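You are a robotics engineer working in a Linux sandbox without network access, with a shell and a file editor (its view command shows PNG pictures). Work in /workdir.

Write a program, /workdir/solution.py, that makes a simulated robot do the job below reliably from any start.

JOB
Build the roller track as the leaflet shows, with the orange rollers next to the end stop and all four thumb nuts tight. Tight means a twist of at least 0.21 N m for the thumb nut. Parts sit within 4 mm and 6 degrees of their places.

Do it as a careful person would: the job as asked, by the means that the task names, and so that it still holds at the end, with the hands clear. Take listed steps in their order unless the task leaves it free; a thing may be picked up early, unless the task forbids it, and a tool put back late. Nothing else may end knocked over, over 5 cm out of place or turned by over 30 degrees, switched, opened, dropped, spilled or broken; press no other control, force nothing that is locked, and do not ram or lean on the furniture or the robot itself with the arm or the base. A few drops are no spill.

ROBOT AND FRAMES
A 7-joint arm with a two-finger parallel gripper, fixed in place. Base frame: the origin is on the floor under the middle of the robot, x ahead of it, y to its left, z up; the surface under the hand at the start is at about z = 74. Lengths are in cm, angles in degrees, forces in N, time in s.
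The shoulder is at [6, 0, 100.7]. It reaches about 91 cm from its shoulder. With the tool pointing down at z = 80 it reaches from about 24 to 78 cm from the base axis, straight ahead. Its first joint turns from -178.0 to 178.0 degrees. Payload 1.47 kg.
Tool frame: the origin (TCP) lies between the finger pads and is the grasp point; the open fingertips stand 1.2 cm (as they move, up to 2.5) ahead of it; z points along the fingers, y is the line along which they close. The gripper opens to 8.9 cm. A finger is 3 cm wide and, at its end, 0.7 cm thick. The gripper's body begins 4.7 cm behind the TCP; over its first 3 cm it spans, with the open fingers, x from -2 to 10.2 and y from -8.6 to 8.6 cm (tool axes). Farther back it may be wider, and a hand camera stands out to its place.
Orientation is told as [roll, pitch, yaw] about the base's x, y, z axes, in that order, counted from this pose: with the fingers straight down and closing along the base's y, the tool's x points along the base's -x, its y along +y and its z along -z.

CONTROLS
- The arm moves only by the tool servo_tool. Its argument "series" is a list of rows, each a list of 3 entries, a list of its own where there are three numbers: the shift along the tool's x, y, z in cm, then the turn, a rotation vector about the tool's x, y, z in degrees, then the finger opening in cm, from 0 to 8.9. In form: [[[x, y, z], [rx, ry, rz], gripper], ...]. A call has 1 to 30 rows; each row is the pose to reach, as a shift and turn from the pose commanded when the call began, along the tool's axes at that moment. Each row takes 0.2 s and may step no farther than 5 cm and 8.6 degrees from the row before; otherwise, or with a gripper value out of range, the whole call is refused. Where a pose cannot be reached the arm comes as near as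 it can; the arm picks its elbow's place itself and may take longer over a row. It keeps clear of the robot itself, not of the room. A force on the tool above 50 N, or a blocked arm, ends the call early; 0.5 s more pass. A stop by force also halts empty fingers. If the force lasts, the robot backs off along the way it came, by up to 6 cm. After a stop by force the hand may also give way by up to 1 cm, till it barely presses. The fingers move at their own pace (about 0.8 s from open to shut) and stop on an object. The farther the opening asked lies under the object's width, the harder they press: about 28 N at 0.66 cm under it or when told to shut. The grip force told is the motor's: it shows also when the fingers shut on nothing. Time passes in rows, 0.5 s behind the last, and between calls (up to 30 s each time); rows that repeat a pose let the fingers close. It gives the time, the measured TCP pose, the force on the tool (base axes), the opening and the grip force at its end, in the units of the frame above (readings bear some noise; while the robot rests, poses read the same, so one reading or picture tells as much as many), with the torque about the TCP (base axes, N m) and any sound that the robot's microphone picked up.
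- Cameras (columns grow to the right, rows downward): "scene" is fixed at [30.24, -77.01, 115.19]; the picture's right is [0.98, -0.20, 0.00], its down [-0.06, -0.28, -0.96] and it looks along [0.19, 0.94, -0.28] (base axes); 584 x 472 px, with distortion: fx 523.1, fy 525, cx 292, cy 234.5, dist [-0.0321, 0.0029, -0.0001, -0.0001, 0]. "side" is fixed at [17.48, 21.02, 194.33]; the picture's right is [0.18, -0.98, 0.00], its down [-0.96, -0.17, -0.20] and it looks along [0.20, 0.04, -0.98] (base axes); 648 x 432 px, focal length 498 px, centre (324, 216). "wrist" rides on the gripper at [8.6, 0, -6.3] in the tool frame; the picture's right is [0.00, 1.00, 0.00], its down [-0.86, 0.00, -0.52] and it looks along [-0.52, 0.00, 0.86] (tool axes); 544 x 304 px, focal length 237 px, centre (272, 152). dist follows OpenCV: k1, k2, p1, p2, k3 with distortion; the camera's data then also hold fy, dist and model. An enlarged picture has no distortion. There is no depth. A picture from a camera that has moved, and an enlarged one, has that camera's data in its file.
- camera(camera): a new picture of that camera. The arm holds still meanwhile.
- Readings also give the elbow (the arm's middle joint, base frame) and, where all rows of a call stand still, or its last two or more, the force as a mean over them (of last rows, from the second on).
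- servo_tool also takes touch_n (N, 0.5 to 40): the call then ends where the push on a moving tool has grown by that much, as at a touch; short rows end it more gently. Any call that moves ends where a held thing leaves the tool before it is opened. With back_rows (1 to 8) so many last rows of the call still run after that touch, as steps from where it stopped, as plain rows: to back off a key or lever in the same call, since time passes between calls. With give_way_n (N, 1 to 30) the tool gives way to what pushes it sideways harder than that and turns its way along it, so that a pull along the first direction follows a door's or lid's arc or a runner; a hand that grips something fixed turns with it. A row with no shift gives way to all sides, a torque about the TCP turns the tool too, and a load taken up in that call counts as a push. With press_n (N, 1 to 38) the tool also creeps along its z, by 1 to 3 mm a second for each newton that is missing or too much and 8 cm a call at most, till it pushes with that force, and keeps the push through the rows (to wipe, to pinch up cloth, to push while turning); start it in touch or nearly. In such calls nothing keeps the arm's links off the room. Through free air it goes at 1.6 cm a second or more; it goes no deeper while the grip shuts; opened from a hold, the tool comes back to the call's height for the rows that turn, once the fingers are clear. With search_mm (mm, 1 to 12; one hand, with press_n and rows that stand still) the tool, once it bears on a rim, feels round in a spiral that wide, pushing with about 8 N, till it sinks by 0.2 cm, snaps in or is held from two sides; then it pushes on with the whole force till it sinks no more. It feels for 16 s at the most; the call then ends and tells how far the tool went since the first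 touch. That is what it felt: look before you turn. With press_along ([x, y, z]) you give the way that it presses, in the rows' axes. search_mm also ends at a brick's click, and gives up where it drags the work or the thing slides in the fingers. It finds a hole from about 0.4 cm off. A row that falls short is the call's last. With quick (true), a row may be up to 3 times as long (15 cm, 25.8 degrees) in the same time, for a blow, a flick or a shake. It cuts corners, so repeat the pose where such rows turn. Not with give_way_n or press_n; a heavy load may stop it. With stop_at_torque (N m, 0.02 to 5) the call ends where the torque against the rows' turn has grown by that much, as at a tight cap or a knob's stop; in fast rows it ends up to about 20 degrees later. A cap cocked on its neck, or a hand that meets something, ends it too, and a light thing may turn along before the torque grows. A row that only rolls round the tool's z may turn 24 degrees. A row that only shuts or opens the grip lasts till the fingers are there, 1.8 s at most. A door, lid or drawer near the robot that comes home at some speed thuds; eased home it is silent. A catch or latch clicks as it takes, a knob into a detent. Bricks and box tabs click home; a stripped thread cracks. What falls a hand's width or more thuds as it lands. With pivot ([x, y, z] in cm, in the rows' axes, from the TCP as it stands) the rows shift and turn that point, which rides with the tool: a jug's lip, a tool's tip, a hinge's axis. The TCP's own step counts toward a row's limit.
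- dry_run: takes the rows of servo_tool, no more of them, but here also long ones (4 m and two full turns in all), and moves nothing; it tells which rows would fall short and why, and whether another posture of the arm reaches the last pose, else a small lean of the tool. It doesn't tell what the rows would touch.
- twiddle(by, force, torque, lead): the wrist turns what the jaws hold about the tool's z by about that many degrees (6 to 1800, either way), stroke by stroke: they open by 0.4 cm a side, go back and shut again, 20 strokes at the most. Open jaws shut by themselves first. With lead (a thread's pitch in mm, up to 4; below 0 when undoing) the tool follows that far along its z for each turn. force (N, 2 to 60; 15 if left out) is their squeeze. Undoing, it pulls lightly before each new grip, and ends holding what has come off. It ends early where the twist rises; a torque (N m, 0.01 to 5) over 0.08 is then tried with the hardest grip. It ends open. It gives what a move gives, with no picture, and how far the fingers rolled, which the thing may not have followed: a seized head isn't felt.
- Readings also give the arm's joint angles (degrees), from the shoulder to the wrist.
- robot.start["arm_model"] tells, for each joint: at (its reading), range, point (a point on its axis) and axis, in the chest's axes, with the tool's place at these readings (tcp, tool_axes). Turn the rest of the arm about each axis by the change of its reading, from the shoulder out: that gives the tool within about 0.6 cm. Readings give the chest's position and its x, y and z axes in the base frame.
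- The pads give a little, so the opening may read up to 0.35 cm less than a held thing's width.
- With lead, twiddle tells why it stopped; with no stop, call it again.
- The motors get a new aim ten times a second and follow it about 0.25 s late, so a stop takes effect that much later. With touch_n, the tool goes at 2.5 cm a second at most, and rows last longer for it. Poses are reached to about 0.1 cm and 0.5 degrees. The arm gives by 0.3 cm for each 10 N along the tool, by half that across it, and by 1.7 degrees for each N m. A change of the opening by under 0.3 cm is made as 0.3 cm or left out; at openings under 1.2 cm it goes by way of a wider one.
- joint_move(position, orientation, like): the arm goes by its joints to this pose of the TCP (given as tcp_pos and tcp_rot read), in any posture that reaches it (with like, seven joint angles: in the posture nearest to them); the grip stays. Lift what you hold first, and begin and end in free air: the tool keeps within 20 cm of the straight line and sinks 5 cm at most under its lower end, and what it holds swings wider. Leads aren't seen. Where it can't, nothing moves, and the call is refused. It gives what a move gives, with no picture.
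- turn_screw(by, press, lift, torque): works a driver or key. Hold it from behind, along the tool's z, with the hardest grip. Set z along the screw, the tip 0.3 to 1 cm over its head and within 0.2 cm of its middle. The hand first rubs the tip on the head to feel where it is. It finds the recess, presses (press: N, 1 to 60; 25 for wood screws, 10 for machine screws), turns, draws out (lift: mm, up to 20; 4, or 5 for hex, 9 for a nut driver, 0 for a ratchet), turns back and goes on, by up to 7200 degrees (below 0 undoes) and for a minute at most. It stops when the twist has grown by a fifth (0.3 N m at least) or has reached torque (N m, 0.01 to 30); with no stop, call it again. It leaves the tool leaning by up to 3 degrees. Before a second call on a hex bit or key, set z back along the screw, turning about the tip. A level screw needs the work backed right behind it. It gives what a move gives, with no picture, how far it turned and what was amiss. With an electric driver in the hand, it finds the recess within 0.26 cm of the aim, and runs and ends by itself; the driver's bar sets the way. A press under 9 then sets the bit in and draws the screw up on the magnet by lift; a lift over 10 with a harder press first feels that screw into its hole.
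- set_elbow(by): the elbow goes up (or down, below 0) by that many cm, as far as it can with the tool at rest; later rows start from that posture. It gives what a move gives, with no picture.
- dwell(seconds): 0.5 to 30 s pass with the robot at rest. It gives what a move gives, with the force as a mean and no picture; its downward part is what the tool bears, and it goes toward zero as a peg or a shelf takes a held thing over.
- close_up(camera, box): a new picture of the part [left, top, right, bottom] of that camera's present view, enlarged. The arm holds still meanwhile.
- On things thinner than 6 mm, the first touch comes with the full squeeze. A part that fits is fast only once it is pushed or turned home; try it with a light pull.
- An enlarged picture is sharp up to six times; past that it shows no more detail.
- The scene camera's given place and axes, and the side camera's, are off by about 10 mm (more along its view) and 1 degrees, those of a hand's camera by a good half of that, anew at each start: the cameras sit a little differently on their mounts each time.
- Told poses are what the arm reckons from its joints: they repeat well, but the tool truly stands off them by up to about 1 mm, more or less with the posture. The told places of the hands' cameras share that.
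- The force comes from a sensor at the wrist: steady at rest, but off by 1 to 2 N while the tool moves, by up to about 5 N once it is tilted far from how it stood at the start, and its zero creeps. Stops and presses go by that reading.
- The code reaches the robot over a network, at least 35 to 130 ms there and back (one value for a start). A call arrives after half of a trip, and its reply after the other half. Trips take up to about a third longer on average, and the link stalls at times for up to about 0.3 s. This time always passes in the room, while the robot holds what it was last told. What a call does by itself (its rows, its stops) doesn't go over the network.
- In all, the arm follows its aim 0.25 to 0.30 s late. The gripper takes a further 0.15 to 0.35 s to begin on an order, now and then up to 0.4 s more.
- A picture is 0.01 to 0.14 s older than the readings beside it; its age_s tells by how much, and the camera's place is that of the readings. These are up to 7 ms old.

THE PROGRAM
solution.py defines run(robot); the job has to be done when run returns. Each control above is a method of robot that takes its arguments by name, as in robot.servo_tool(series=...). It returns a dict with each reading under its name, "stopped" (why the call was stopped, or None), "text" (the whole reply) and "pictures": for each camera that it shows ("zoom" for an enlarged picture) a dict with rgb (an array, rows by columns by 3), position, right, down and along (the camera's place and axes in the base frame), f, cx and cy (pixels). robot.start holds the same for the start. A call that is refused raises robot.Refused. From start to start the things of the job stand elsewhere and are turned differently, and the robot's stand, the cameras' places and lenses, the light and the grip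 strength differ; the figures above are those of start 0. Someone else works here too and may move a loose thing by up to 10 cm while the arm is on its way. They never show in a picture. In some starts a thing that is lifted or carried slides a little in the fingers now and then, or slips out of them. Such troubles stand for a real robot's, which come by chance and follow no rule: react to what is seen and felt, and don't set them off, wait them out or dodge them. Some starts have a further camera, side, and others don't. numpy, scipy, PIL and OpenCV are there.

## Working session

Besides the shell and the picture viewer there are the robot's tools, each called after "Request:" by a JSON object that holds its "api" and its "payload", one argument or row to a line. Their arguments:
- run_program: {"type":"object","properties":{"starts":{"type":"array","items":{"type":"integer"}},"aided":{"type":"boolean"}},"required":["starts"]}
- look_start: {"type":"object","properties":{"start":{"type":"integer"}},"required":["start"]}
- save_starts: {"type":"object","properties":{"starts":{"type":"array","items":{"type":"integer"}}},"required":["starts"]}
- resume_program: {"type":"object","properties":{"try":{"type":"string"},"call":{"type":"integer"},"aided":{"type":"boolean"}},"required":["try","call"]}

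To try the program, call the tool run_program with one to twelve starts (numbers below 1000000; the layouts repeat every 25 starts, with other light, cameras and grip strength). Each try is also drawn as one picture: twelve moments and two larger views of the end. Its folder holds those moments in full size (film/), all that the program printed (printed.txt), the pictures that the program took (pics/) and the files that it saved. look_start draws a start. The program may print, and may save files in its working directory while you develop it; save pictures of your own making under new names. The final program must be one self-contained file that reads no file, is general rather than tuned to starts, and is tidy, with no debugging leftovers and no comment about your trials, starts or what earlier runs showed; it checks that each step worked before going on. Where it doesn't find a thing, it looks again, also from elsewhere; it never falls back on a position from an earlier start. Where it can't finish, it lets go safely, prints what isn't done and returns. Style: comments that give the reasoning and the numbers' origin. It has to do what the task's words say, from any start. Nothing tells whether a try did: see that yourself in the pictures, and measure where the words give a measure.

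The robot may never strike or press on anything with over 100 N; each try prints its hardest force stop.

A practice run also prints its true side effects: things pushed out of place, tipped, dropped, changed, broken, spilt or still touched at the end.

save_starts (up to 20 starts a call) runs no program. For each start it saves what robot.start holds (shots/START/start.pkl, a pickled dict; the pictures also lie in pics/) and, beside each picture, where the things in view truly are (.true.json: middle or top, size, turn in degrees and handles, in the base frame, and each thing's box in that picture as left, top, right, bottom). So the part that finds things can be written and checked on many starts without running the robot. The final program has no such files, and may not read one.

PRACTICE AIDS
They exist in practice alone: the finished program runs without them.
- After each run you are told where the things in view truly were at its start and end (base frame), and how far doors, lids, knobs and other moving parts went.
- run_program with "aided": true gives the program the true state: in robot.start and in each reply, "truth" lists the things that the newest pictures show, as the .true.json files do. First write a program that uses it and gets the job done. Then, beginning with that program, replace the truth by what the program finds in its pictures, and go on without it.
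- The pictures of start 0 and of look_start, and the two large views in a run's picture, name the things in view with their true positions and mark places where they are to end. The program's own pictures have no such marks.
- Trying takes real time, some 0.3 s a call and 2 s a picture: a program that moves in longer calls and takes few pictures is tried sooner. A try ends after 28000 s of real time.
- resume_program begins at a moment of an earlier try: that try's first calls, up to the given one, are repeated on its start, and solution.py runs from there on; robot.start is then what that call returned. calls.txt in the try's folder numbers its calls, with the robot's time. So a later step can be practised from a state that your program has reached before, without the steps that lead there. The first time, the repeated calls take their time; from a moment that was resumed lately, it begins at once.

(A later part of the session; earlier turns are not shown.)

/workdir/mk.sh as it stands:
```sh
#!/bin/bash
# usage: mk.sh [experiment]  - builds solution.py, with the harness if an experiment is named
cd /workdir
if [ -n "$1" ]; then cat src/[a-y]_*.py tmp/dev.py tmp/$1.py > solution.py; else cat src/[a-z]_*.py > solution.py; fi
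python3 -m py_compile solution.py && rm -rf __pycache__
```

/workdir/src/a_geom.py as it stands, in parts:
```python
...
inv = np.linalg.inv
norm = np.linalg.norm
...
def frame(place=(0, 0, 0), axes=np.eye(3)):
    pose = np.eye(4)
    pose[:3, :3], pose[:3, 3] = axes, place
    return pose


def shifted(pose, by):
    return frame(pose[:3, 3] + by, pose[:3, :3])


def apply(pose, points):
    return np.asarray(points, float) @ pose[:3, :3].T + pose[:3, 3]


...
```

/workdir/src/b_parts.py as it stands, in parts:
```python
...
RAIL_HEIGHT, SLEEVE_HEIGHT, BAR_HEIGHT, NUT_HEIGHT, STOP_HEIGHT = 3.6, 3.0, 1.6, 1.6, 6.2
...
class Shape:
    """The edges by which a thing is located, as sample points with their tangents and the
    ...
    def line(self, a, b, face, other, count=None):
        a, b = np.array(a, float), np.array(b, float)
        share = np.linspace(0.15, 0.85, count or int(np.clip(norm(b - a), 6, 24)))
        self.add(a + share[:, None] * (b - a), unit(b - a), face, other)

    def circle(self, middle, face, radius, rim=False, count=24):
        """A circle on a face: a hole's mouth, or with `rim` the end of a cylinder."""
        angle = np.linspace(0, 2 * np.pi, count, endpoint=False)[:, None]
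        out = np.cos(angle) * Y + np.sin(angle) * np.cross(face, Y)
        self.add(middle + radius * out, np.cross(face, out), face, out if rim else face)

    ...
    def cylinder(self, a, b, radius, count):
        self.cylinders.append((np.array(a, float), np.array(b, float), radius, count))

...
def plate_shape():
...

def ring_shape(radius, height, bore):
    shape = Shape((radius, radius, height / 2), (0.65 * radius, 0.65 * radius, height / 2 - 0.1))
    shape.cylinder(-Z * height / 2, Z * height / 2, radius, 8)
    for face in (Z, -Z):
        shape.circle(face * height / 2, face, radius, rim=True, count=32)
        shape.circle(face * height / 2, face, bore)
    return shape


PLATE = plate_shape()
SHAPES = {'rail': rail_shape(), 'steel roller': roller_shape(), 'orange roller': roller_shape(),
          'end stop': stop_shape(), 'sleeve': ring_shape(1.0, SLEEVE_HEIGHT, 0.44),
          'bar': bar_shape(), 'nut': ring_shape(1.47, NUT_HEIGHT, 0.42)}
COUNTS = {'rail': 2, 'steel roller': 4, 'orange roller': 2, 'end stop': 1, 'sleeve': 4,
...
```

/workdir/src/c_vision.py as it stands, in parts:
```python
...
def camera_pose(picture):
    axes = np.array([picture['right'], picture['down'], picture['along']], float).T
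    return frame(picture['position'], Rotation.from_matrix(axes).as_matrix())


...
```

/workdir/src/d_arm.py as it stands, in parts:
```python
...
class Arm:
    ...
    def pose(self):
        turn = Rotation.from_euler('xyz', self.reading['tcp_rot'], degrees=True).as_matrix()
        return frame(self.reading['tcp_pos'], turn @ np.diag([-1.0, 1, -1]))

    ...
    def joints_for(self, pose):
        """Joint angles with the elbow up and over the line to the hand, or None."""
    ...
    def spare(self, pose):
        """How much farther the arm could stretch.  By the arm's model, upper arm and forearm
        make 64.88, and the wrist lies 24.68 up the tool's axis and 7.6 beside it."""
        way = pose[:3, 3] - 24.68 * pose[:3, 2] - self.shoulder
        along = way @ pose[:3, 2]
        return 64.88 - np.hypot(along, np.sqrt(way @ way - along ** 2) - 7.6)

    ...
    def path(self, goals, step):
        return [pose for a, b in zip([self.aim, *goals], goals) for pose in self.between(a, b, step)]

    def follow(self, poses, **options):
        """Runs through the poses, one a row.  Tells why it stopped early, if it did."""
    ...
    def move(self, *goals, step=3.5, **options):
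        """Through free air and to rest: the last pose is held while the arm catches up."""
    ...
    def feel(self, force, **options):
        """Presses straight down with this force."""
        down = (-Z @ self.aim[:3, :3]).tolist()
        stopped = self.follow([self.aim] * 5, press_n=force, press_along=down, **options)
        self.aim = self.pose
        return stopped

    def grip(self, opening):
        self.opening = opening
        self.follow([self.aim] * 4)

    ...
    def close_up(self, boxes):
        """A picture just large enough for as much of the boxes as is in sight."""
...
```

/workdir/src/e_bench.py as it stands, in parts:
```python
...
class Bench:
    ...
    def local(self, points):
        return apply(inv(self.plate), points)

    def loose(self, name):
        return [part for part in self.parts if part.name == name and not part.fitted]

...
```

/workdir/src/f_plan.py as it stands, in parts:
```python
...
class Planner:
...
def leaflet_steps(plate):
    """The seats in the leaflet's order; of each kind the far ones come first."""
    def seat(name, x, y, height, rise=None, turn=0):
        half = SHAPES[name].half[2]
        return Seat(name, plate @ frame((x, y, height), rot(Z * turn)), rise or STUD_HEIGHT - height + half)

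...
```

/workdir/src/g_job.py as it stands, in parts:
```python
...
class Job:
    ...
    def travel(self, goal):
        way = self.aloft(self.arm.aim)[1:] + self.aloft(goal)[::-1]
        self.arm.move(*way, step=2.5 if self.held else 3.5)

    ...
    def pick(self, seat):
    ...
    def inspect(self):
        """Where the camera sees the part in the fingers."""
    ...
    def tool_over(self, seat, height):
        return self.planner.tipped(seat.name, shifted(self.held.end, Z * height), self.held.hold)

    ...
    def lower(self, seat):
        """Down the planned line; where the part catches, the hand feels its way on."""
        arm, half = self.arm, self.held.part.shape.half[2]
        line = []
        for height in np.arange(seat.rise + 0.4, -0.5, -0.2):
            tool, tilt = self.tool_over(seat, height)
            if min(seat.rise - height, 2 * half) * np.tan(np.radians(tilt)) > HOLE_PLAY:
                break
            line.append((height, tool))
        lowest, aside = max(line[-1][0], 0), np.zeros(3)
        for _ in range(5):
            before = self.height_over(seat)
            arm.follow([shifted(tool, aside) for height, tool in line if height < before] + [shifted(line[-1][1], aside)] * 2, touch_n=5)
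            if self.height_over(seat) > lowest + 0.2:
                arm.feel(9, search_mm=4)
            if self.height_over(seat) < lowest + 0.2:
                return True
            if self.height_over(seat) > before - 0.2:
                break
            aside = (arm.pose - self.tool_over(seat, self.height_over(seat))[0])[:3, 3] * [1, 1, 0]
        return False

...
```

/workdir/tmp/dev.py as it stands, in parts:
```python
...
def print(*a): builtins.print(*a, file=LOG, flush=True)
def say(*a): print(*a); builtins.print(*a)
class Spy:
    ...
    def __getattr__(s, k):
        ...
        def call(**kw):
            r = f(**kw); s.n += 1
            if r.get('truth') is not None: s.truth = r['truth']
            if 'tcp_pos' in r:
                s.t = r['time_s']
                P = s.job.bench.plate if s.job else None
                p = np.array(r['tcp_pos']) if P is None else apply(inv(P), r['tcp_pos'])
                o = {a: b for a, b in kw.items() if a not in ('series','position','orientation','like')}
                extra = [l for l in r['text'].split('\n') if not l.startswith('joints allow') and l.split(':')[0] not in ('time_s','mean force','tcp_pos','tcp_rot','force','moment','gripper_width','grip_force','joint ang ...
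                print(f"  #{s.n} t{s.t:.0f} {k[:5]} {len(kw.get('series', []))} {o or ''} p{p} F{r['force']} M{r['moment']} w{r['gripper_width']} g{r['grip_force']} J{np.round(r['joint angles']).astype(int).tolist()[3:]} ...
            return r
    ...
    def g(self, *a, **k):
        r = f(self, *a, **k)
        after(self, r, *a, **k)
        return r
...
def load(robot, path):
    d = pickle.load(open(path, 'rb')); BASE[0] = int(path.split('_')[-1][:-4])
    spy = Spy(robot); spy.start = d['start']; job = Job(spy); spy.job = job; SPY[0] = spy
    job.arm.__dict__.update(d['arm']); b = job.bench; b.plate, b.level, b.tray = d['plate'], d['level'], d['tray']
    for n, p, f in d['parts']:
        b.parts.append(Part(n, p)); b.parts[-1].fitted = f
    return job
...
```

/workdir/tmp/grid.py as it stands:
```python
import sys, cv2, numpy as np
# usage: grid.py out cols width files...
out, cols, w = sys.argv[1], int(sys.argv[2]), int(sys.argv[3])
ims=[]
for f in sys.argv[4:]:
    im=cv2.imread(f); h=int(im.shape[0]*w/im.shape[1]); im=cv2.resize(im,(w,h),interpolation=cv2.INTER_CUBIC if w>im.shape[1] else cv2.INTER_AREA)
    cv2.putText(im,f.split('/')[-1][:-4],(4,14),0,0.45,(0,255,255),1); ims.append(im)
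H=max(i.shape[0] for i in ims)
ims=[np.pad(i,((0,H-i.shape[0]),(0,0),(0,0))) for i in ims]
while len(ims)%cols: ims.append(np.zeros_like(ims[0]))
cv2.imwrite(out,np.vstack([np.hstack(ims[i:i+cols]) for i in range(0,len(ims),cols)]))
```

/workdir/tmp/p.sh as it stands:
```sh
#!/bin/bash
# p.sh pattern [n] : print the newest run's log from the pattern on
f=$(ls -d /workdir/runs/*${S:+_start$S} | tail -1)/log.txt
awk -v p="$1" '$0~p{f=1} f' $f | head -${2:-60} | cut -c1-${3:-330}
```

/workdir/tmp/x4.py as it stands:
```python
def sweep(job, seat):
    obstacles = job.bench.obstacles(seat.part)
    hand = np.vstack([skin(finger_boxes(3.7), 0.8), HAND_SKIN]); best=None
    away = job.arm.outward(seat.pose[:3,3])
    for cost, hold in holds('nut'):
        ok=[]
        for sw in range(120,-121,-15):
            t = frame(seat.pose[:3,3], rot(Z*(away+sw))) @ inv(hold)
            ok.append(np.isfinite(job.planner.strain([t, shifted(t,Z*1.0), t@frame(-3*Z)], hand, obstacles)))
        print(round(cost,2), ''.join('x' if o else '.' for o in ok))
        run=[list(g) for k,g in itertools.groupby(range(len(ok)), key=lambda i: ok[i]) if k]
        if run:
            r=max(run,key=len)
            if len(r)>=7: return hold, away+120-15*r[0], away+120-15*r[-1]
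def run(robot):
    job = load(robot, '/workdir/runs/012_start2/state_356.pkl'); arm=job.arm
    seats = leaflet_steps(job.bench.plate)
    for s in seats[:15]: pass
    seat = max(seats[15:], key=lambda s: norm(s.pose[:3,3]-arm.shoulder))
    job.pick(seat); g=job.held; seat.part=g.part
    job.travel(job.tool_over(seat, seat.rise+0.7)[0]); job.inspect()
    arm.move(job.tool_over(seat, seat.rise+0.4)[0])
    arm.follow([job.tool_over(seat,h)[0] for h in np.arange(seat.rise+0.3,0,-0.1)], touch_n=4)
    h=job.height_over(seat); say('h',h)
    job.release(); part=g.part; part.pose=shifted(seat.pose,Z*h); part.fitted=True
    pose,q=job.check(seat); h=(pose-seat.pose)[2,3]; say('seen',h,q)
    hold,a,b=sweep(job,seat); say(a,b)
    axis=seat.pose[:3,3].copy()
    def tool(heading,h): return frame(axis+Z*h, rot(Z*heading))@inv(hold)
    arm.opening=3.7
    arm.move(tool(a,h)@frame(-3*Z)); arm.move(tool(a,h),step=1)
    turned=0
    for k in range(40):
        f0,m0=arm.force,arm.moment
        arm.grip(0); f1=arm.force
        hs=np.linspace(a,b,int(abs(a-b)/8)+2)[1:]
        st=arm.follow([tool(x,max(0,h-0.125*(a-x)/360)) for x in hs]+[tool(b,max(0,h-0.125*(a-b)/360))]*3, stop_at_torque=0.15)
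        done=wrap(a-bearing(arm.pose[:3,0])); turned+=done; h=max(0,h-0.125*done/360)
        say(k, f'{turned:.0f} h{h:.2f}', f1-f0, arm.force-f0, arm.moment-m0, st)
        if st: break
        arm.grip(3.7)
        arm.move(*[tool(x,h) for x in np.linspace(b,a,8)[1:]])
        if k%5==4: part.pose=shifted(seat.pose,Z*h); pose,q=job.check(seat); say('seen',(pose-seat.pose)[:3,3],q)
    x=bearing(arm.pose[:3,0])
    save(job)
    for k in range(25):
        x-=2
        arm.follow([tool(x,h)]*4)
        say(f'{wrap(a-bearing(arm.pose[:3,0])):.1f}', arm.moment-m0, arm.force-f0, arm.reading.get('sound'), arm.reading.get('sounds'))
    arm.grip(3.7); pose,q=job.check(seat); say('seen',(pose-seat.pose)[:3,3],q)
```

```bash
cd /workdir; python3 tmp/grid.py tmp/g.png 2 700 runs/014_start2/ov_0011_hand.jpg runs/014_start2/ov_0013_hand.jpg runs/014_start2/ov_0018_seat.jpg runs/013_start2/ov_0016_hand.jpg
```

```text
(no output)
```

View /workdir/tmp/g.png

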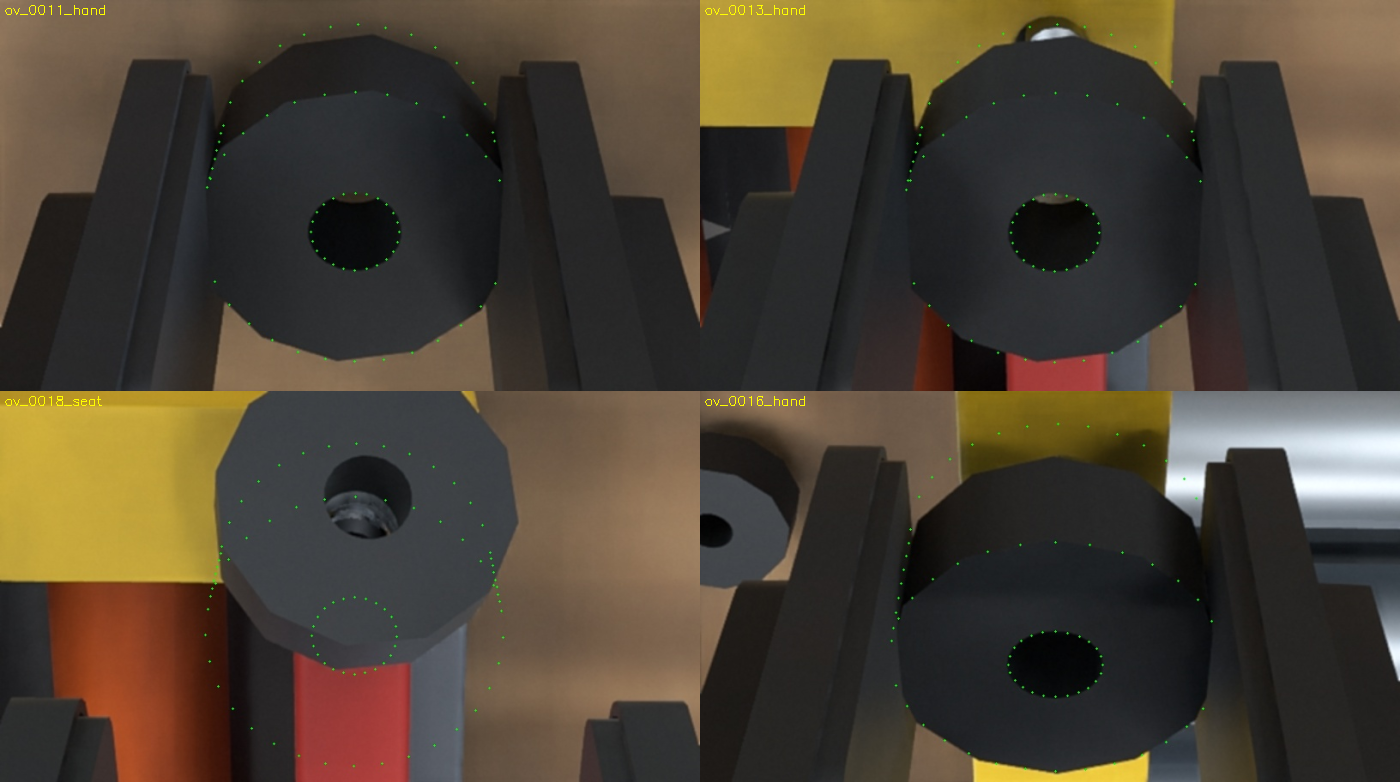

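```bash
cd /workdir; cat > tmp/x5.py <<'EOF'
def run(robot):
    job = load(robot, '/workdir/runs/012_start2/state_356.pkl'); arm=job.arm
    pic = robot.camera(camera='scene')['pictures']['scene']
    P = camera_pose(pic)
    for k,p in enumerate([q.place for q in job.bench.loose('nut')]+[apply(job.bench.plate,[15,-8.5,9])]):
        l = apply(inv(P), p); u = np.array([pic['cx'],pic['cy']]) + pic['f']*l[:2]/l[2]
        z = robot.close_up(camera='scene', box=[u[0]-35,u[1]-28,u[0]+35,u[1]+28])['pictures']['zoom']
        cv2.imwrite(f'z{k}.png', z['rgb'][...,::-1]); say(k, l[2], z['f'], z['f']/l[2])
EOF
./mk.sh x5
```

```text
(no output)
```

Request:
{"api": "resume_program", "payload": {
  "try": "runs/012_start2",
  "call": 356,
  "aided": true
}}

```text
start 2: the program ran to its end; ended at 672 s after 6 calls; force stops 0; side effects: none; picture: runs/015_start2/film.png
truly, at the start (base frame, cm): slotted side rail middle [63.1, 14.5, 75.8], turned 179.0 degrees; guide bar middle [62.5, 25.2, 74.8], turned 0.0 degrees; slotted side rail middle [63.3, 19.2, 75.8], turned 0.0 degrees; guide bar middle [58.5, 38.4, 74.8], turned 146.0 degrees; steel roller middle [49.4, -44.7, 76.2], turned 0.0 degrees; steel roller middle [60.2, -45.5, 76.2], turned 0.0 degrees; steel roller middle [65.6, -45.8, 76.2], turned 0.0 degrees; steel roller middle [76.4, -46.5, 76.2], turned 0.0 degrees; brake roller middle [54.8, -45.1, 76.2], turned 0.0 degrees; brake roller middle [71.0, -46.2, 76.2], turned 0.0 degrees; spacer sleeve middle [50.9, 7.5, 75.5], turned -76.0 degrees; spacer sleeve middle [42.7, -10.1, 75.5], turned 160.0 degrees; spacer sleeve middle [51.3, -26.2, 75.5], turned 17.0 degrees; spacer sleeve middle [54.9, -8.9, 75.5], turned 0.0 degrees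; end stop middle [50.0, -31.8, 77.1], turned -91.0 degrees; thumb nut middle [53.4, -1.2, 74.8], turned -147.0 degrees
truly, at the end (base frame, cm): slotted side rail middle [77.0, -9.0, 76.6], turned 90.0 degrees; guide bar middle [77.0, -9.0, 82.2], turned -90.0 degrees; slotted side rail middle [60.0, -9.0, 76.6], turned -90.0 degrees; guide bar middle [60.0, -9.0, 82.2], turned 90.0 degrees; steel roller middle [68.5, 2.5, 77.5], turned -90.0 degrees; steel roller middle [68.6, -2.1, 77.5], turned -90.0 degrees; steel roller middle [68.5, -6.7, 77.5], turned -90.0 degrees; steel roller middle [68.5, -11.3, 77.5], turned -90.0 degrees; brake roller middle [68.5, -15.9, 77.5], turned -90.0 degrees; brake roller middle [68.4, -20.5, 77.5], turned -90.0 degrees; spacer sleeve middle [77.0, -24.0, 79.9], turned -151.0 degrees; spacer sleeve middle [76.9, 6.0, 79.9], turned -125.0 degrees; spacer sleeve middle [60.0, -24.0, 79.9], turned 32.0 degrees; spacer sleeve middle [60.0, 6.0, 79.9], turned 16.0 degrees; end stop middle [68.5, -24.0, 77.9], turned -90.0 degrees; thumb nut middle [53.4, -1.2, 74.8], turned -147.0 degrees
0 102.49321191006703 3757.5 36.66096446754961
1 94.30633838625317 3757.5 39.8435573292041
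2 112.73529801320736 3753.1 33.29125895919759
3 99.91205169478111 3761.9 37.65211439649079
4 118.78582097428273 3757.5 31.63256329064311
```

```bash
cd /workdir; d=$(ls -d runs/* | tail -1); python3 tmp/grid.py tmp/g.png 3 584 $d/z*.png
```

```text
(no output)
```

View /workdir/tmp/g.png

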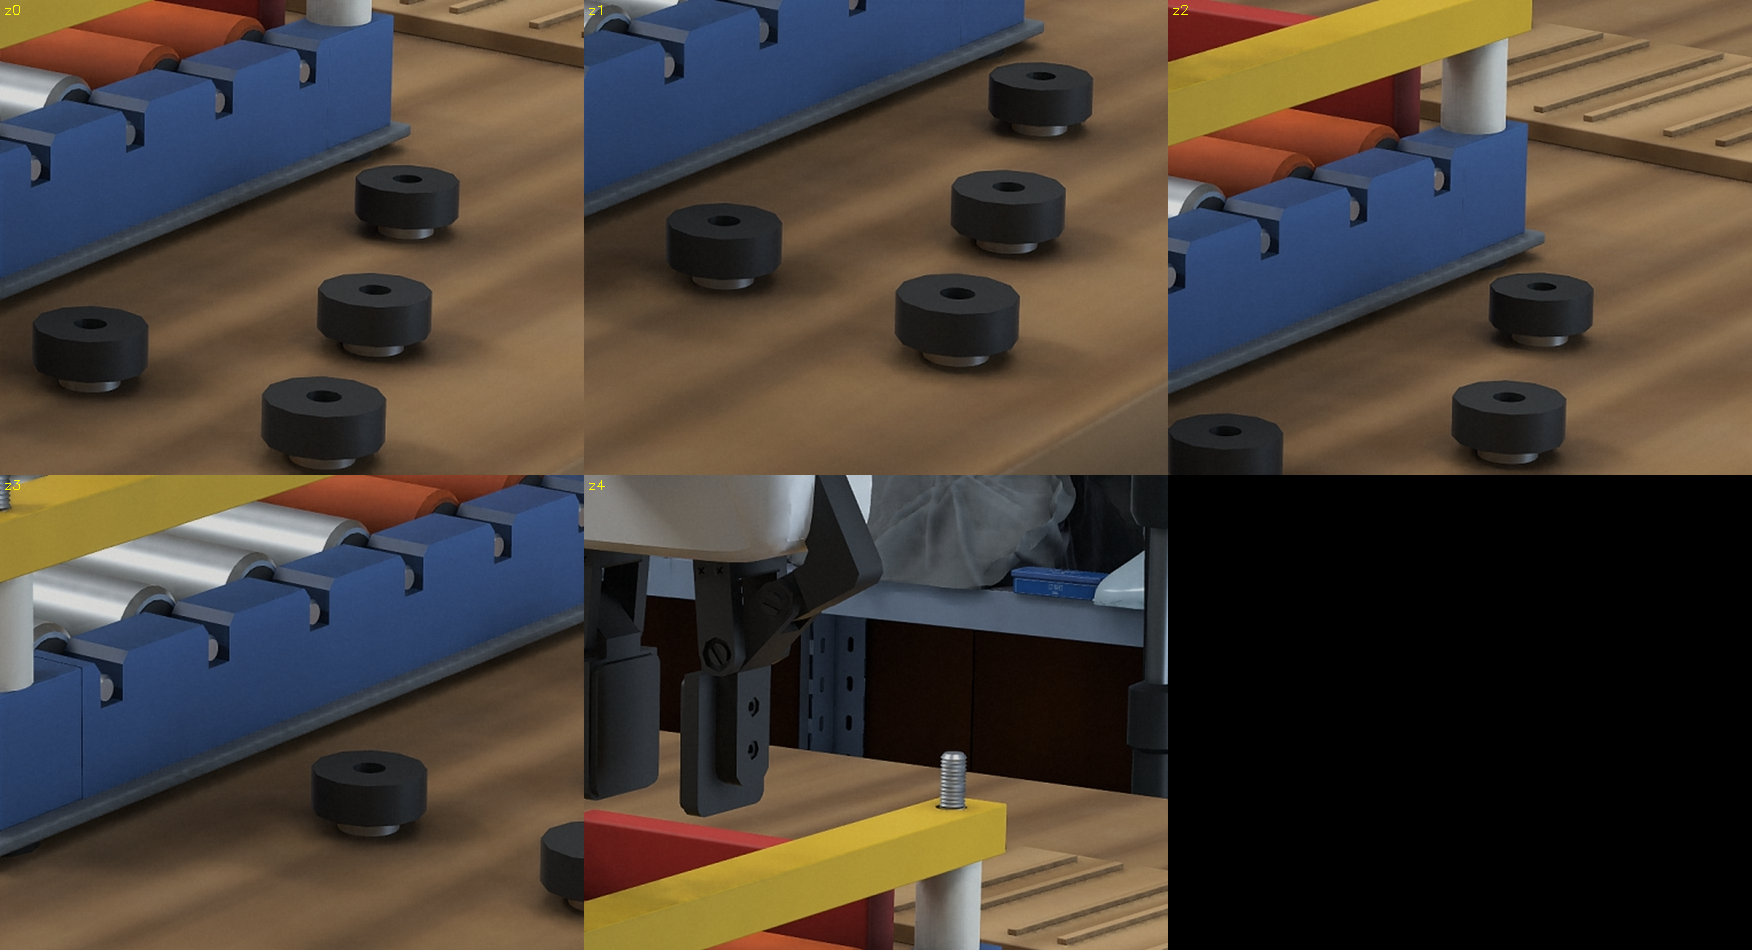

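```bash
cd /workdir; python3 - <<'EOF'
import re
p='src/b_parts.py'; s=open(p).read()
old=s[s.index('def ring_shape'):s.index('PLATE = plate_shape()')]
new='''def ring_shape(radius, height, bore, collar=0.0):
    """A sleeve, or a nut's head, which stands on a narrow collar."""
    shape = Shape((radius, radius, height / 2), (0.65 * radius, 0.65 * radius, height / 2 - collar - 0.1))
    top, bottom = Z * height / 2, Z * (collar - height / 2)
    shape.cylinder(bottom, top, radius, 8)
    for middle, face in ((top, Z), (bottom, -Z)):
        shape.circle(middle, face, radius, rim=True, count=36)
        shape.circle(middle, face, bore)
    return shape


'''
s=s.replace(old,new).replace("ring_shape(1.47, NUT_HEIGHT, 0.42)","ring_shape(1.48, NUT_HEIGHT, 0.42, 0.5)")
open(p,'w').write(s)
p='src/g_job.py'; s=open(p).read()
s=s.replace("lowest, aside = max(line[-1][0], 0), np.zeros(3)","lowest, aside = max(line[-1][0], 1.0 * (seat.name == 'nut')), np.zeros(3)")
open(p,'w').write(s)
p='tmp/x4.py'; s=open(p).read()
s=s.replace("""    arm.follow([job.tool_over(seat,h)[0] for h in np.arange(seat.rise+0.3,0,-0.1)], touch_n=4)
""","""    if not job.lower(seat): say('failed'); return
    job.inspect()
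""").replace("        if st: break\n","        if st: break\n        if arm.width<2.6: say('empty'); return\n").replace("        print(round(cost,2)","        0 and print(round(cost,2)")
open(p,'w').write(s)
EOF
./mk.sh x4
```

```text
(no output)
```

Request:
{"api": "resume_program", "payload": {
  "try": "runs/012_start2",
  "call": 356,
  "aided": true
}}

```text
start 2: the program crashed; ended at 720 s after 19 calls; force stops 0; side effects: none; picture: runs/016_start2/film.png
truly, at the start (base frame, cm): slotted side rail middle [63.1, 14.5, 75.8], turned 179.0 degrees; guide bar middle [62.5, 25.2, 74.8], turned 0.0 degrees; slotted side rail middle [63.3, 19.2, 75.8], turned 0.0 degrees; guide bar middle [58.5, 38.4, 74.8], turned 146.0 degrees; steel roller middle [49.4, -44.7, 76.2], turned 0.0 degrees; steel roller middle [60.2, -45.5, 76.2], turned 0.0 degrees; steel roller middle [65.6, -45.8, 76.2], turned 0.0 degrees; steel roller middle [76.4, -46.5, 76.2], turned 0.0 degrees; brake roller middle [54.8, -45.1, 76.2], turned 0.0 degrees; brake roller middle [71.0, -46.2, 76.2], turned 0.0 degrees; spacer sleeve middle [50.9, 7.5, 75.5], turned -76.0 degrees; spacer sleeve middle [42.7, -10.1, 75.5], turned 160.0 degrees; spacer sleeve middle [51.3, -26.2, 75.5], turned 17.0 degrees; spacer sleeve middle [54.9, -8.9, 75.5], turned 0.0 degrees; end stop middle [50.0, -31.8, 77.1], turned -91.0 degrees; thumb nut middle [53.4, -1.2, 74.8], turned -147.0 degrees
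truly, at the end (base frame, cm): slotted side rail middle [77.0, -9.0, 76.6], turned 90.0 degrees; guide bar middle [77.0, -9.0, 82.2], turned -90.0 degrees; slotted side rail middle [60.0, -9.0, 76.6], turned -90.0 degrees; guide bar middle [60.0, -9.0, 82.2], turned 90.0 degrees; steel roller middle [68.5, 2.5, 77.5], turned -90.0 degrees; steel roller middle [68.6, -2.1, 77.5], turned -90.0 degrees; steel roller middle [68.5, -6.7, 77.5], turned -90.0 degrees; steel roller middle [68.5, -11.3, 77.5], turned -90.0 degrees; brake roller middle [68.5, -15.9, 77.5], turned -90.0 degrees; brake roller middle [68.4, -20.6, 77.5], turned -90.0 degrees; spacer sleeve middle [77.0, -24.0, 79.9], turned -151.0 degrees; spacer sleeve middle [76.9, 6.0, 79.9], turned -125.0 degrees; spacer sleeve middle [60.0, -24.0, 79.9], turned 32.0 degrees; spacer sleeve middle [60.0, 6.0, 79.9], turned 16.0 degrees; end stop middle [68.5, -24.0, 77.9], turned -90.0 degrees; thumb nut middle [53.4, -1.2, 74.8], turned -147.0 degrees
h 0.7130496222245313
Traceback (most recent call last):
  File "solution.py", line 1214, in run
    job.release(); part=g.part; part.pose=shifted(seat.pose,Z*h); part.fitted=True
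    ~~~~~~~~~~~^^
  File "solution.py", line 1104, in release
    arm.move(arm.aim @ frame(-4 * Z), step=1.5)
    ~~~~~~~~^^^^^^^^^^^^^^^^^^^^^^^^^^^^^^^^^^^
  File "solution.py", line 677, in move
    raise Trouble(stopped or 'the arm fell short')
<run_path>.Trouble: the arm fell short
```

```bash
cd /workdir; tmp/p.sh PLAN 28 260; grep -v '^  #' $(ls -d runs/* | tail -1)/log.txt | sed -n 8,50p | cut -c1-200
```

```text
PLAN nut at [ -8.79 -22.82   0.  ] c0.8 p10 s0 r0/0 sw-75/19 o4.1
  #6 t682 servo 21  p[ -9.69 -23.07   6.15] F[0.0, -0.7, 0.4] M[0.07, 0.03, -0.01] w4.12 g0.0 J[146, -16, 32, 93] 
  #8 t684 servo 4  p[ -9.59 -23.04   5.72] F[-0.1, -0.4, 0.3] M[0.02, 0.01, 0.0] w4.12 g0.1 J[146, -14, 31, 92] 
  #9 t687 servo 12 {'touch_n': 5} p[ -9.08 -22.9    2.31] F[0.1, -0.5, 0.5] M[0.05, 0.04, 0.0] w4.12 g0.1 J[146, -2, 24, 83] 
  #10 t689 servo 4  p[ -9.08 -22.9    2.33] F[0.0, -0.2, 0.5] M[-0.01, 0.01, 0.0] w2.77 g28.5 J[146, -2, 24, 83] 
INSPECT nut [ 0.03 -0.01 -0.12] [-0.06  0.14 -0.  ] q0.91 armerr [ 0.02 -0.02 -0.05] [-0.05 -0.01 -0.06] TRUE[ 7.69 -0.97 -0.06] yaw-147.0 tilt0
  #12 t695 servo 28  p[15.06  8.29 13.52] F[0.1, -0.5, 0.2] M[0.04, 0.04, 0.01] w2.77 g27.7 J[38, 29, 73, -28] 
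INSPECT nut [ 0.02 -0.01 -0.11] [-0.07 -0.34 -0.  ] q0.88 armerr [0.07 0.04 0.02] [ 0.07 -0.2  -0.08] TRUE[-23.65  22.96 -11.28] yaw-147.0 tilt0
  #14 t697 servo 4  p[14.99  8.25 13.29] F[0.2, -0.7, 0.6] M[0.06, 0.06, 0.02] w2.77 g27.9 J[41, 29, 71, -29] 
  #15 t698 servo 15 {'touch_n': 5} p[14.99  8.24 12.92] F[-1.2, -0.5, 0.5] M[0.06, 0.05, 0.02] w2.77 g27.8 J[42, 29, 71, -28] stopped in row 6: the force on the tool changed by as much as was asked; the commanded pose now lies on the row's line, as far along a
  #16 t716 servo 5 {'press_n': 9, 'press_along': [-0.17364817766693033, -0.0017188129062887824, 0.9848062530646055], 'search_mm': 4} p[14.94  8.13 11.97] F[7.6, -4.2, 8.1] M[0.16, 0.03, -0.02] w2.77 g27.4 J[50, 28, 65, -27] the tool went since the first touch:
LOWER True h0.71 [-0.03 -0.06]
INSPECT nut [ 0.02 -0.02 -0.04] [ 0.    1.08 -0.  ] q0.94 armerr [ 0.05  0.01 -0.03] [-0.04 -0.12  0.04] TRUE[-23.54  22.87  -9.74] yaw-147.0 tilt0
h 0.7130496222245313
  #18 t719 servo 4  p[14.95  8.13 11.98] F[0.3, -0.6, 0.6] M[0.05, 0.08, 0.01] w3.46 g0.1 J[50, 28, 65, -27] 
  #19 t720 servo 6  p[14.64  7.05 14.99] F[0.3, -0.9, 0.7] M[0.09, 0.08, 0.03] w3.46 g0.1 J[52, 27, 67, -27] 
```

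```bash
cd /workdir; tail -7 runs/016_start2/calls.txt | cut -c1-900; tmp/p.sh '#16' 1 900; python3 - <<'EOF'
import pickle,numpy as np
s=pickle.load(open('shots/2/start.pkl','rb'))
for k,v in s['arm_model'].items(): print(k,np.array(v).round(2).tolist())
EOF
```

```text
369 695.2 s close_up
370 696.7 s servo_tool
371 698.4 s servo_tool
372 716.2 s servo_tool
373 716.3 s close_up
374 718.6 s servo_tool
375 720.4 s servo_tool
  #16 t716 servo 5 {'press_n': 9, 'press_along': [-0.17364817766693033, -0.0017188129062887824, 0.9848062530646055], 'search_mm': 4} p[14.94  8.13 11.97] F[7.6, -4.2, 8.1] M[0.16, 0.03, -0.02] w2.77 g27.4 J[50, 28, 65, -27] the tool went since the first touch: [-0.05, 0.02, -0.08]
at [-41.74, -16.4, 14.89, 114.31, 4.23, 81.6, 152.02]
range [[-175.0, 175.0], [-116.0, 118.0], [-175.0, 175.0], [-3.0, 181.0], [-175.0, 175.0], [-95.0, 178.0], [-175.0, 175.0]]
point [[6.0, 0.0, 0.0], [6.0, 0.0, 0.0], [-0.17, 5.51, 28.11], [4.36, 3.27, 29.54], [35.53, -12.69, 32.17], [35.53, -12.69, 32.17], [42.24, -16.25, 22.47]]
axis [[0.0, 0.0, 1.0], [0.67, 0.75, 0.0], [-0.21, 0.19, 0.96], [0.46, 0.89, -0.07], [0.87, -0.46, -0.15], [0.47, 0.88, 0.0], [0.0, 0.0, -1.0]]Traceback (most recent call last):
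  File "<stdin>", line 3, in <module>
numpy._core._exceptions._UFuncOutputCastingError: Cannot cast ufunc 'multiply' output from dtype('float64') to dtype('bool') with casting rule 'same_kind'
```

```bash
cd /workdir; sed -i "s/.astype(int).tolist()\[3:\]}/.astype(int).tolist()}/" tmp/dev.py; cat > tmp/x6.py <<'EOF'
def run(robot):
    job = load(robot, '/workdir/runs/012_start2/state_356.pkl'); arm=job.arm
    seats = leaflet_steps(job.bench.plate)
    seat = max(seats[15:], key=lambda s: norm(s.pose[:3,3]-arm.shoulder))
    job.pick(seat); g=job.held; seat.part=g.part
    job.travel(job.tool_over(seat, seat.rise+0.7)[0]); job.inspect()
    arm.move(job.tool_over(seat, seat.rise+0.4)[0])
    job.lower(seat)
    arm.grip(3.5)
    goal=arm.aim@frame(-4*Z)
    say('goal', job.bench.local(goal[:3,3]), arm.spare(goal), arm.joints_for(goal), arm.spare(arm.aim))
    say(robot.dry_run(series=[[[0,0,-4],[0,0,0],3.5]])['text'])
    arm.follow(arm.path([goal],1.5)+[goal]*3)
    say(arm.reading['text'])
    arm.follow([goal]*5)
    say(arm.reading['text'])
EOF
./mk.sh x6
```

```text
(no output)
```

Request:
{"api": "resume_program", "payload": {
  "try": "runs/012_start2",
  "call": 356,
  "aided": true
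}}

```text
start 2: the program ran to its end; ended at 704 s after 19 calls; force stops 0; side effects: none; picture: runs/017_start2/film.png
truly, at the start (base frame, cm): slotted side rail middle [63.1, 14.5, 75.8], turned 179.0 degrees; guide bar middle [62.5, 25.2, 74.8], turned 0.0 degrees; slotted side rail middle [63.3, 19.2, 75.8], turned 0.0 degrees; guide bar middle [58.5, 38.4, 74.8], turned 146.0 degrees; steel roller middle [49.4, -44.7, 76.2], turned 0.0 degrees; steel roller middle [60.2, -45.5, 76.2], turned 0.0 degrees; steel roller middle [65.6, -45.8, 76.2], turned 0.0 degrees; steel roller middle [76.4, -46.5, 76.2], turned 0.0 degrees; brake roller middle [54.8, -45.1, 76.2], turned 0.0 degrees; brake roller middle [71.0, -46.2, 76.2], turned 0.0 degrees; spacer sleeve middle [50.9, 7.5, 75.5], turned -76.0 degrees; spacer sleeve middle [42.7, -10.1, 75.5], turned 160.0 degrees; spacer sleeve middle [51.3, -26.2, 75.5], turned 17.0 degrees; spacer sleeve middle [54.9, -8.9, 75.5], turned 0.0 degrees; end stop middle [50.0, -31.8, 77.1], turned -91.0 degrees; thumb nut middle [53.4, -1.2, 74.8], turned -147.0 degrees
truly, at the end (base frame, cm): slotted side rail middle [77.0, -9.0, 76.6], turned 90.0 degrees; guide bar middle [77.0, -9.0, 82.2], turned -90.0 degrees; slotted side rail middle [60.0, -9.0, 76.6], turned -90.0 degrees; guide bar middle [60.0, -9.0, 82.2], turned 90.0 degrees; steel roller middle [68.5, 2.5, 77.5], turned -90.0 degrees; steel roller middle [68.6, -2.1, 77.5], turned -90.0 degrees; steel roller middle [68.5, -6.7, 77.5], turned -90.0 degrees; steel roller middle [68.5, -11.3, 77.5], turned -90.0 degrees; brake roller middle [68.5, -15.9, 77.5], turned -90.0 degrees; brake roller middle [68.4, -20.5, 77.5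], turned -90.0 degrees; spacer sleeve middle [77.0, -24.1, 79.9], turned -151.0 degrees; spacer sleeve middle [76.9, 6.0, 79.9], turned -125.0 degrees; spacer sleeve middle [60.0, -24.0, 79.9], turned 32.0 degrees; spacer sleeve middle [60.0, 6.0, 79.9], turned 16.0 degrees; end stop middle [68.5, -24.0, 77.9], turned -90.0 degrees; thumb nut middle [53.4, -1.2, 74.8], turned -147.0 degrees
goal [15.    7.51 15.92] 1.1087735320023242 [-20.37  56.44   0.92  44.34   2.82  69.73 -20.6 ] 1.1422811289948527
every row is in reach
time_s: 702.5
tcp_pos: [76.05, -24.08, 90.73]
tcp_rot: [0.0, 10.1, 179.9]
force: [0.3, -0.6, 0.5]
mean force: [0.07, -0.62, 0.6]
moment: [0.05, 0.08, 0.02]
gripper_width: 3.46
grip_force: 0.0
joint angles: [-9.8, 59.3, -26.5, 42.3, 27.7, 73.0, -28.5]
elbow: [32.82, -6.99, 111.61]
joints allow a turn about the tool's z of: [210.0, -150.0]
chest position: [-0.01, -0.01, 100.72]
chest axes: [[1.0, 0.0, 0.0], [0.0, 1.0, 0.0], [0.0, 0.0, 1.0]]
time_s: 704.1
tcp_pos: [76.05, -24.07, 90.72]
tcp_rot: [-0.1, 10.1, 179.9]
force: [0.0, -0.7, 0.4]
mean force: [0.1, -0.61, 0.49]
moment: [0.06, 0.03, 0.02]
gripper_width: 3.46
grip_force: 0.0
joint angles: [-9.8, 59.3, -26.5, 42.4, 27.7, 73.0, -28.5]
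elbow: [32.82, -6.99, 111.61]
joints allow a turn about the tool's z of: [210.0, -150.0]
chest position: [-0.01, -0.01, 100.72]
chest axes: [[1.0, 0.0, 0.0], [0.0, 1.0, 0.0], [0.0, 0.0, 1.0]]
```

```bash
cd /workdir; tmp/p.sh '#12' 22 260
```

```text
  #12 t695 servo 28  p[14.95  8.29 13.64] F[0.2, -0.7, 0.2] M[0.06, 0.05, 0.02] w2.77 g27.9 J[-10, 62, -27, 40, 28, 72, -28] 
INSPECT nut [-0.05 -0.02 -0.05] [ 0.03  0.06 -0.  ] q0.84 armerr [ 0.07 -0.02 -0.02] [-0.05 -0.05 -0.06] TRUE[-23.66  22.85 -11.4 ] yaw-147.0 tilt0
  #14 t696 servo 4  p[14.92  8.26 13.36] F[0.1, -0.7, 0.0] M[0.06, 0.04, 0.02] w2.77 g27.9 J[-10, 62, -26, 41, 29, 71, -28] 
  #15 t699 servo 15 {'touch_n': 5} p[15.    8.21 11.98] F[0.4, -0.7, 0.6] M[0.06, 0.07, 0.02] w2.77 g27.6 J[-10, 62, -26, 43, 29, 69, -29] stopped in row 8: the force on the tool changed by as much as was asked; the commanded pose now lies on the row's line, a
LOWER True h0.72 [ 0.   -0.03]
  #16 t701 servo 4  p[15.    8.21 11.98] F[0.4, -0.9, 0.4] M[0.1, 0.09, 0.03] w3.46 g0.1 J[-10, 62, -26, 43, 29, 69, -29] 
goal [15.    7.51 15.92] 1.1087735320023242 [-20.37  56.44   0.92  44.34   2.82  69.73 -20.6 ] 1.1422811289948527
every row is in reach
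  #17 t702 servo 6  p[14.99  7.59 15.95] F[0.3, -0.6, 0.5] M[0.05, 0.08, 0.02] w3.46 g0.0 J[-10, 59, -26, 42, 28, 73, -28] 
time_s: 702.5
tcp_pos: [76.05, -24.08, 90.73]
tcp_rot: [0.0, 10.1, 179.9]
force: [0.3, -0.6, 0.5]
mean force: [0.07, -0.62, 0.6]
moment: [0.05, 0.08, 0.02]
gripper_width: 3.46
grip_force: 0.0
joint angles: [-9.8, 59.3, -26.5, 42.3, 27.7, 73.0, -28.5]
elbow: [32.82, -6.99, 111.61]
joints allow a turn about the tool's z of: [210.0, -150.0]
chest position: [-0.01, -0.01, 100.72]
chest axes: [[1.0, 0.0, 0.0], [0.0, 1.0, 0.0], [0.0, 0.0, 1.0]]
```

```bash
cd /workdir; grep -h -B1 -A4 "search_mm" runs/012_start2/log.txt runs/012_start10/log.txt | sed -e "s/'press_along': \[[^]]*\], //" | cut -c1-260 | head -60
```

```text
  #314 t587 servo 30 {'touch_n': 5} p[14.94 -8.45 11.7 ] F[-0.2, -0.5, 0.9] M[0.02, 0.02, 0.0] w2.01 g27.4 J[94, 31, 62, -28] stopped in row 15: the force on the tool changed by as much as was asked; the commanded pose now lies on the row's line, as far along 
  #315 t592 servo 5 {'press_n': 9, 'search_mm': 4} p[14.96 -8.46  7.1 ] F[-0.2, -0.7, 1.0] M[0.06, 0.03, 0.0] w2.01 g27.9 J[96, 33, 56, -29] the tool went since the first touch: [-0.01, -0.02, -4.6]|stopped in row 5: it sank and bears again, or is held from tw
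LOWER True h-0.00 [-0.04  0.04]
  #316 t594 servo 4  p[14.95 -8.45  7.1 ] F[0.0, -0.7, 0.4] M[0.06, 0.01, 0.0] w2.61 g0.0 J[96, 33, 56, -29] 
  #317 t596 servo 6  p[14.97 -8.48 11.09] F[0.1, -0.6, 0.3] M[0.05, 0.03, 0.0] w2.61 g0.0 J[94, 30, 61, -28] 
CHECK sleeve [-0.01  0.11  0.07] [ 0.  0. -0.] q1.00 TRUE[0.04 0.06 0.02] yaw32.0 tilt0
--
  #333 t624 servo 24 {'touch_n': 5} p[-0.39  8.5  11.28] F[-0.1, -0.5, 0.8] M[0.04, 0.01, 0.0] w2.21 g28.4 J[40, 27, 79, 78] stopped in row 15: the force on the tool changed by as much as was asked; the commanded pose now lies on the row's line, as far along a
  #334 t630 servo 5 {'press_n': 9, 'search_mm': 4} p[-0.55  8.53  9.68] F[-0.2, -1.7, 1.0] M[0.03, 0.01, 0.0] w2.21 g28.6 J[43, 27, 76, 78] the tool went since the first touch: [0.04, 0.16, -1.6]|stopped in row 5: it sank and bears again, or is held from two s
LOWER True h0.01 [-0.14  0.04]
  #335 t632 servo 4  p[-0.55  8.52  9.68] F[-0.1, -0.2, 0.1] M[0.0, 0.0, 0.0] w2.84 g0.1 J[43, 27, 76, 78] 
  #336 t634 servo 6  p[-1.6   8.56 13.53] F[0.0, -0.3, -0.1] M[0.0, 0.02, 0.0] w2.84 g0.1 J[36, 26, 82, 80] 
CHECK bar [0.   0.03 0.13] [ 0.  0. -0.] q1.00 TRUE[0.01 0.09 0.02] yaw-90.0 tilt0
--
  #92 t166 servo 30 {'touch_n': 5} p[ 0.   -8.49 12.15] F[0.2, 0.0, -1.8] M[0.02, 0.03, 0.02] w2.02 g27.7 J[124, -71, 89, -34] stopped in row 13: the force on the tool changed by as much as was asked; the commanded pose now lies on the row's line, as far along
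  #93 t178 servo 5 {'press_n': 9, 'search_mm': 4} p[-0.02 -8.49  4.12] F[0.4, -0.2, -1.8] M[0.03, 0.04, 0.04] w2.02 g28.0 J[127, -79, 81, -33] 
  #94 t180 servo 6 {'touch_n': 5} p[-0.02 -8.49  3.95] F[-0.2, -0.1, -1.5] M[0.04, 0.02, 0.06] w2.02 g28.2 J[127, -79, 81, -33] stopped in row 4: the force on the tool changed by as much as was asked; the commanded pose now lies on the row's line, as far along
  #95 t197 servo 5 {'press_n': 9, 'search_mm': 4} p[ 0.05 -8.65  3.81] F[14.4, 11.4, 2.2] M[-0.11, 0.03, 0.1] w2.02 g28.4 J[129, -78, 76, -33] the tool went since the first touch: [-0.19, -0.08, -0.11]
LOWER True h0.11 [ 0.05 -0.12]
  #96 t200 servo 4  p[ 0.05 -8.64  3.8 ] F[0.2, 0.4, 0.0] M[-0.04, 0.03, 0.01] w2.56 g0.2 J[129, -78, 76, -33] 
  #97 t202 servo 6  p[ 0.51 -8.99  7.33] F[6.5, 1.6, -3.4] M[0.03, -0.06, 0.05] w2.66 g2.7 J[129, -73, 79, -35] 
1 97 the arm fell short
```

```bash
cd /workdir; cat > tmp/x6.py <<'EOF'
def run(robot):
    job = load(robot, '/workdir/runs/012_start2/state_356.pkl'); arm=job.arm
    seats = leaflet_steps(job.bench.plate)
    seat = max(seats[15:], key=lambda s: norm(s.pose[:3,3]-arm.shoulder))
    job.pick(seat); g=job.held; seat.part=g.part
    job.travel(job.tool_over(seat, seat.rise+0.7)[0]); job.inspect()
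    arm.move(job.tool_over(seat, seat.rise+0.4)[0])
    job.lower(seat)
    home=arm.aim
    for mode in ('none','dwell','elbow','give','press'):
        print('-----',mode)
        arm.feel(9,search_mm=4)
        try:
            if mode=='dwell': arm.reading=arm.robot.dwell(seconds=0.5)
            if mode=='elbow': arm.reading=arm.robot.set_elbow(by=0)
            if mode=='give': arm.follow([arm.aim]*5,give_way_n=2)
            if mode=='press': arm.feel(2)
        except robot.Refused as e: print(e)
        arm.aim=arm.pose
        arm.grip(5)
        goal=shifted(arm.aim,Z*1.5)
        arm.follow([goal]*4)
        say(mode,(arm.pose-goal)[:3,3])
        arm.aim=arm.pose
        arm.move(shifted(home,Z*1.5)); arm.move(home); arm.grip(0)
EOF
./mk.sh x6
```

```text
(no output)
```

Request:
{"api": "resume_program", "payload": {
  "try": "runs/012_start2",
  "call": 356,
  "aided": true
}}

```text
start 2: the program ran to its end; ended at 817 s after 50 calls; force stops 0; side effects: track nut1 is still touched; picture: runs/018_start2/film.png
truly, at the start (base frame, cm): slotted side rail middle [63.1, 14.5, 75.8], turned 179.0 degrees; guide bar middle [62.5, 25.2, 74.8], turned 0.0 degrees; slotted side rail middle [63.3, 19.2, 75.8], turned 0.0 degrees; guide bar middle [58.5, 38.4, 74.8], turned 146.0 degrees; steel roller middle [49.4, -44.7, 76.2], turned 0.0 degrees; steel roller middle [60.2, -45.5, 76.2], turned 0.0 degrees; steel roller middle [65.6, -45.8, 76.2], turned 0.0 degrees; steel roller middle [76.4, -46.5, 76.2], turned 0.0 degrees; brake roller middle [54.8, -45.1, 76.2], turned 0.0 degrees; brake roller middle [71.0, -46.2, 76.2], turned 0.0 degrees; spacer sleeve middle [50.9, 7.5, 75.5], turned -76.0 degrees; spacer sleeve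 middle [42.7, -10.1, 75.5], turned 160.0 degrees; spacer sleeve middle [51.3, -26.2, 75.5], turned 17.0 degrees; spacer sleeve middle [54.9, -8.9, 75.5], turned 0.0 degrees; end stop middle [50.0, -31.8, 77.1], turned -91.0 degrees; thumb nut middle [53.4, -1.2, 74.8], turned -147.0 degrees
truly, at the end (base frame, cm): slotted side rail middle [77.0, -9.0, 76.6], turned 90.0 degrees; guide bar middle [77.0, -9.0, 82.2], turned -90.0 degrees; slotted side rail middle [60.0, -9.0, 76.6], turned -90.0 degrees; guide bar middle [60.0, -9.0, 82.2], turned 90.0 degrees; steel roller middle [68.5, 2.5, 77.5], turned -90.0 degrees; steel roller middle [68.6, -2.1, 77.5], turned -90.0 degrees; steel roller middle [68.5, -6.7, 77.5], turned -90.0 degrees; steel roller middle [68.5, -11.3, 77.5], turned -90.0 degrees; brake roller middle [68.5, -15.9, 77.5], turned -90.0 degrees; brake roller middle [68.4, -20.6, 77.5], turned -90.0 degrees; spacer sleeve middle [77.0, -24.0, 79.9], turned -151.0 degrees; spacer sleeve middle [76.9, 6.0, 79.9], turned -125.0 degrees; spacer sleeve middle [60.0, -24.0, 79.9], turned 32.0 degrees; spacer sleeve middle [60.0, 6.0, 79.9], turned 16.0 degrees; end stop middle [68.5, -24.0, 77.9], turned -90.0 degrees; thumb nut middle [53.4, -1.2, 74.8], turned -147.0 degrees
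none [-0.18  0.04 -0.8 ]
dwell [-0.01  0.03 -0.87]
elbow [-0.08  0.2  -0.57]
give [ 0.04 -0.02 -0.02]
press [-0.04  0.05 -0.06]
```

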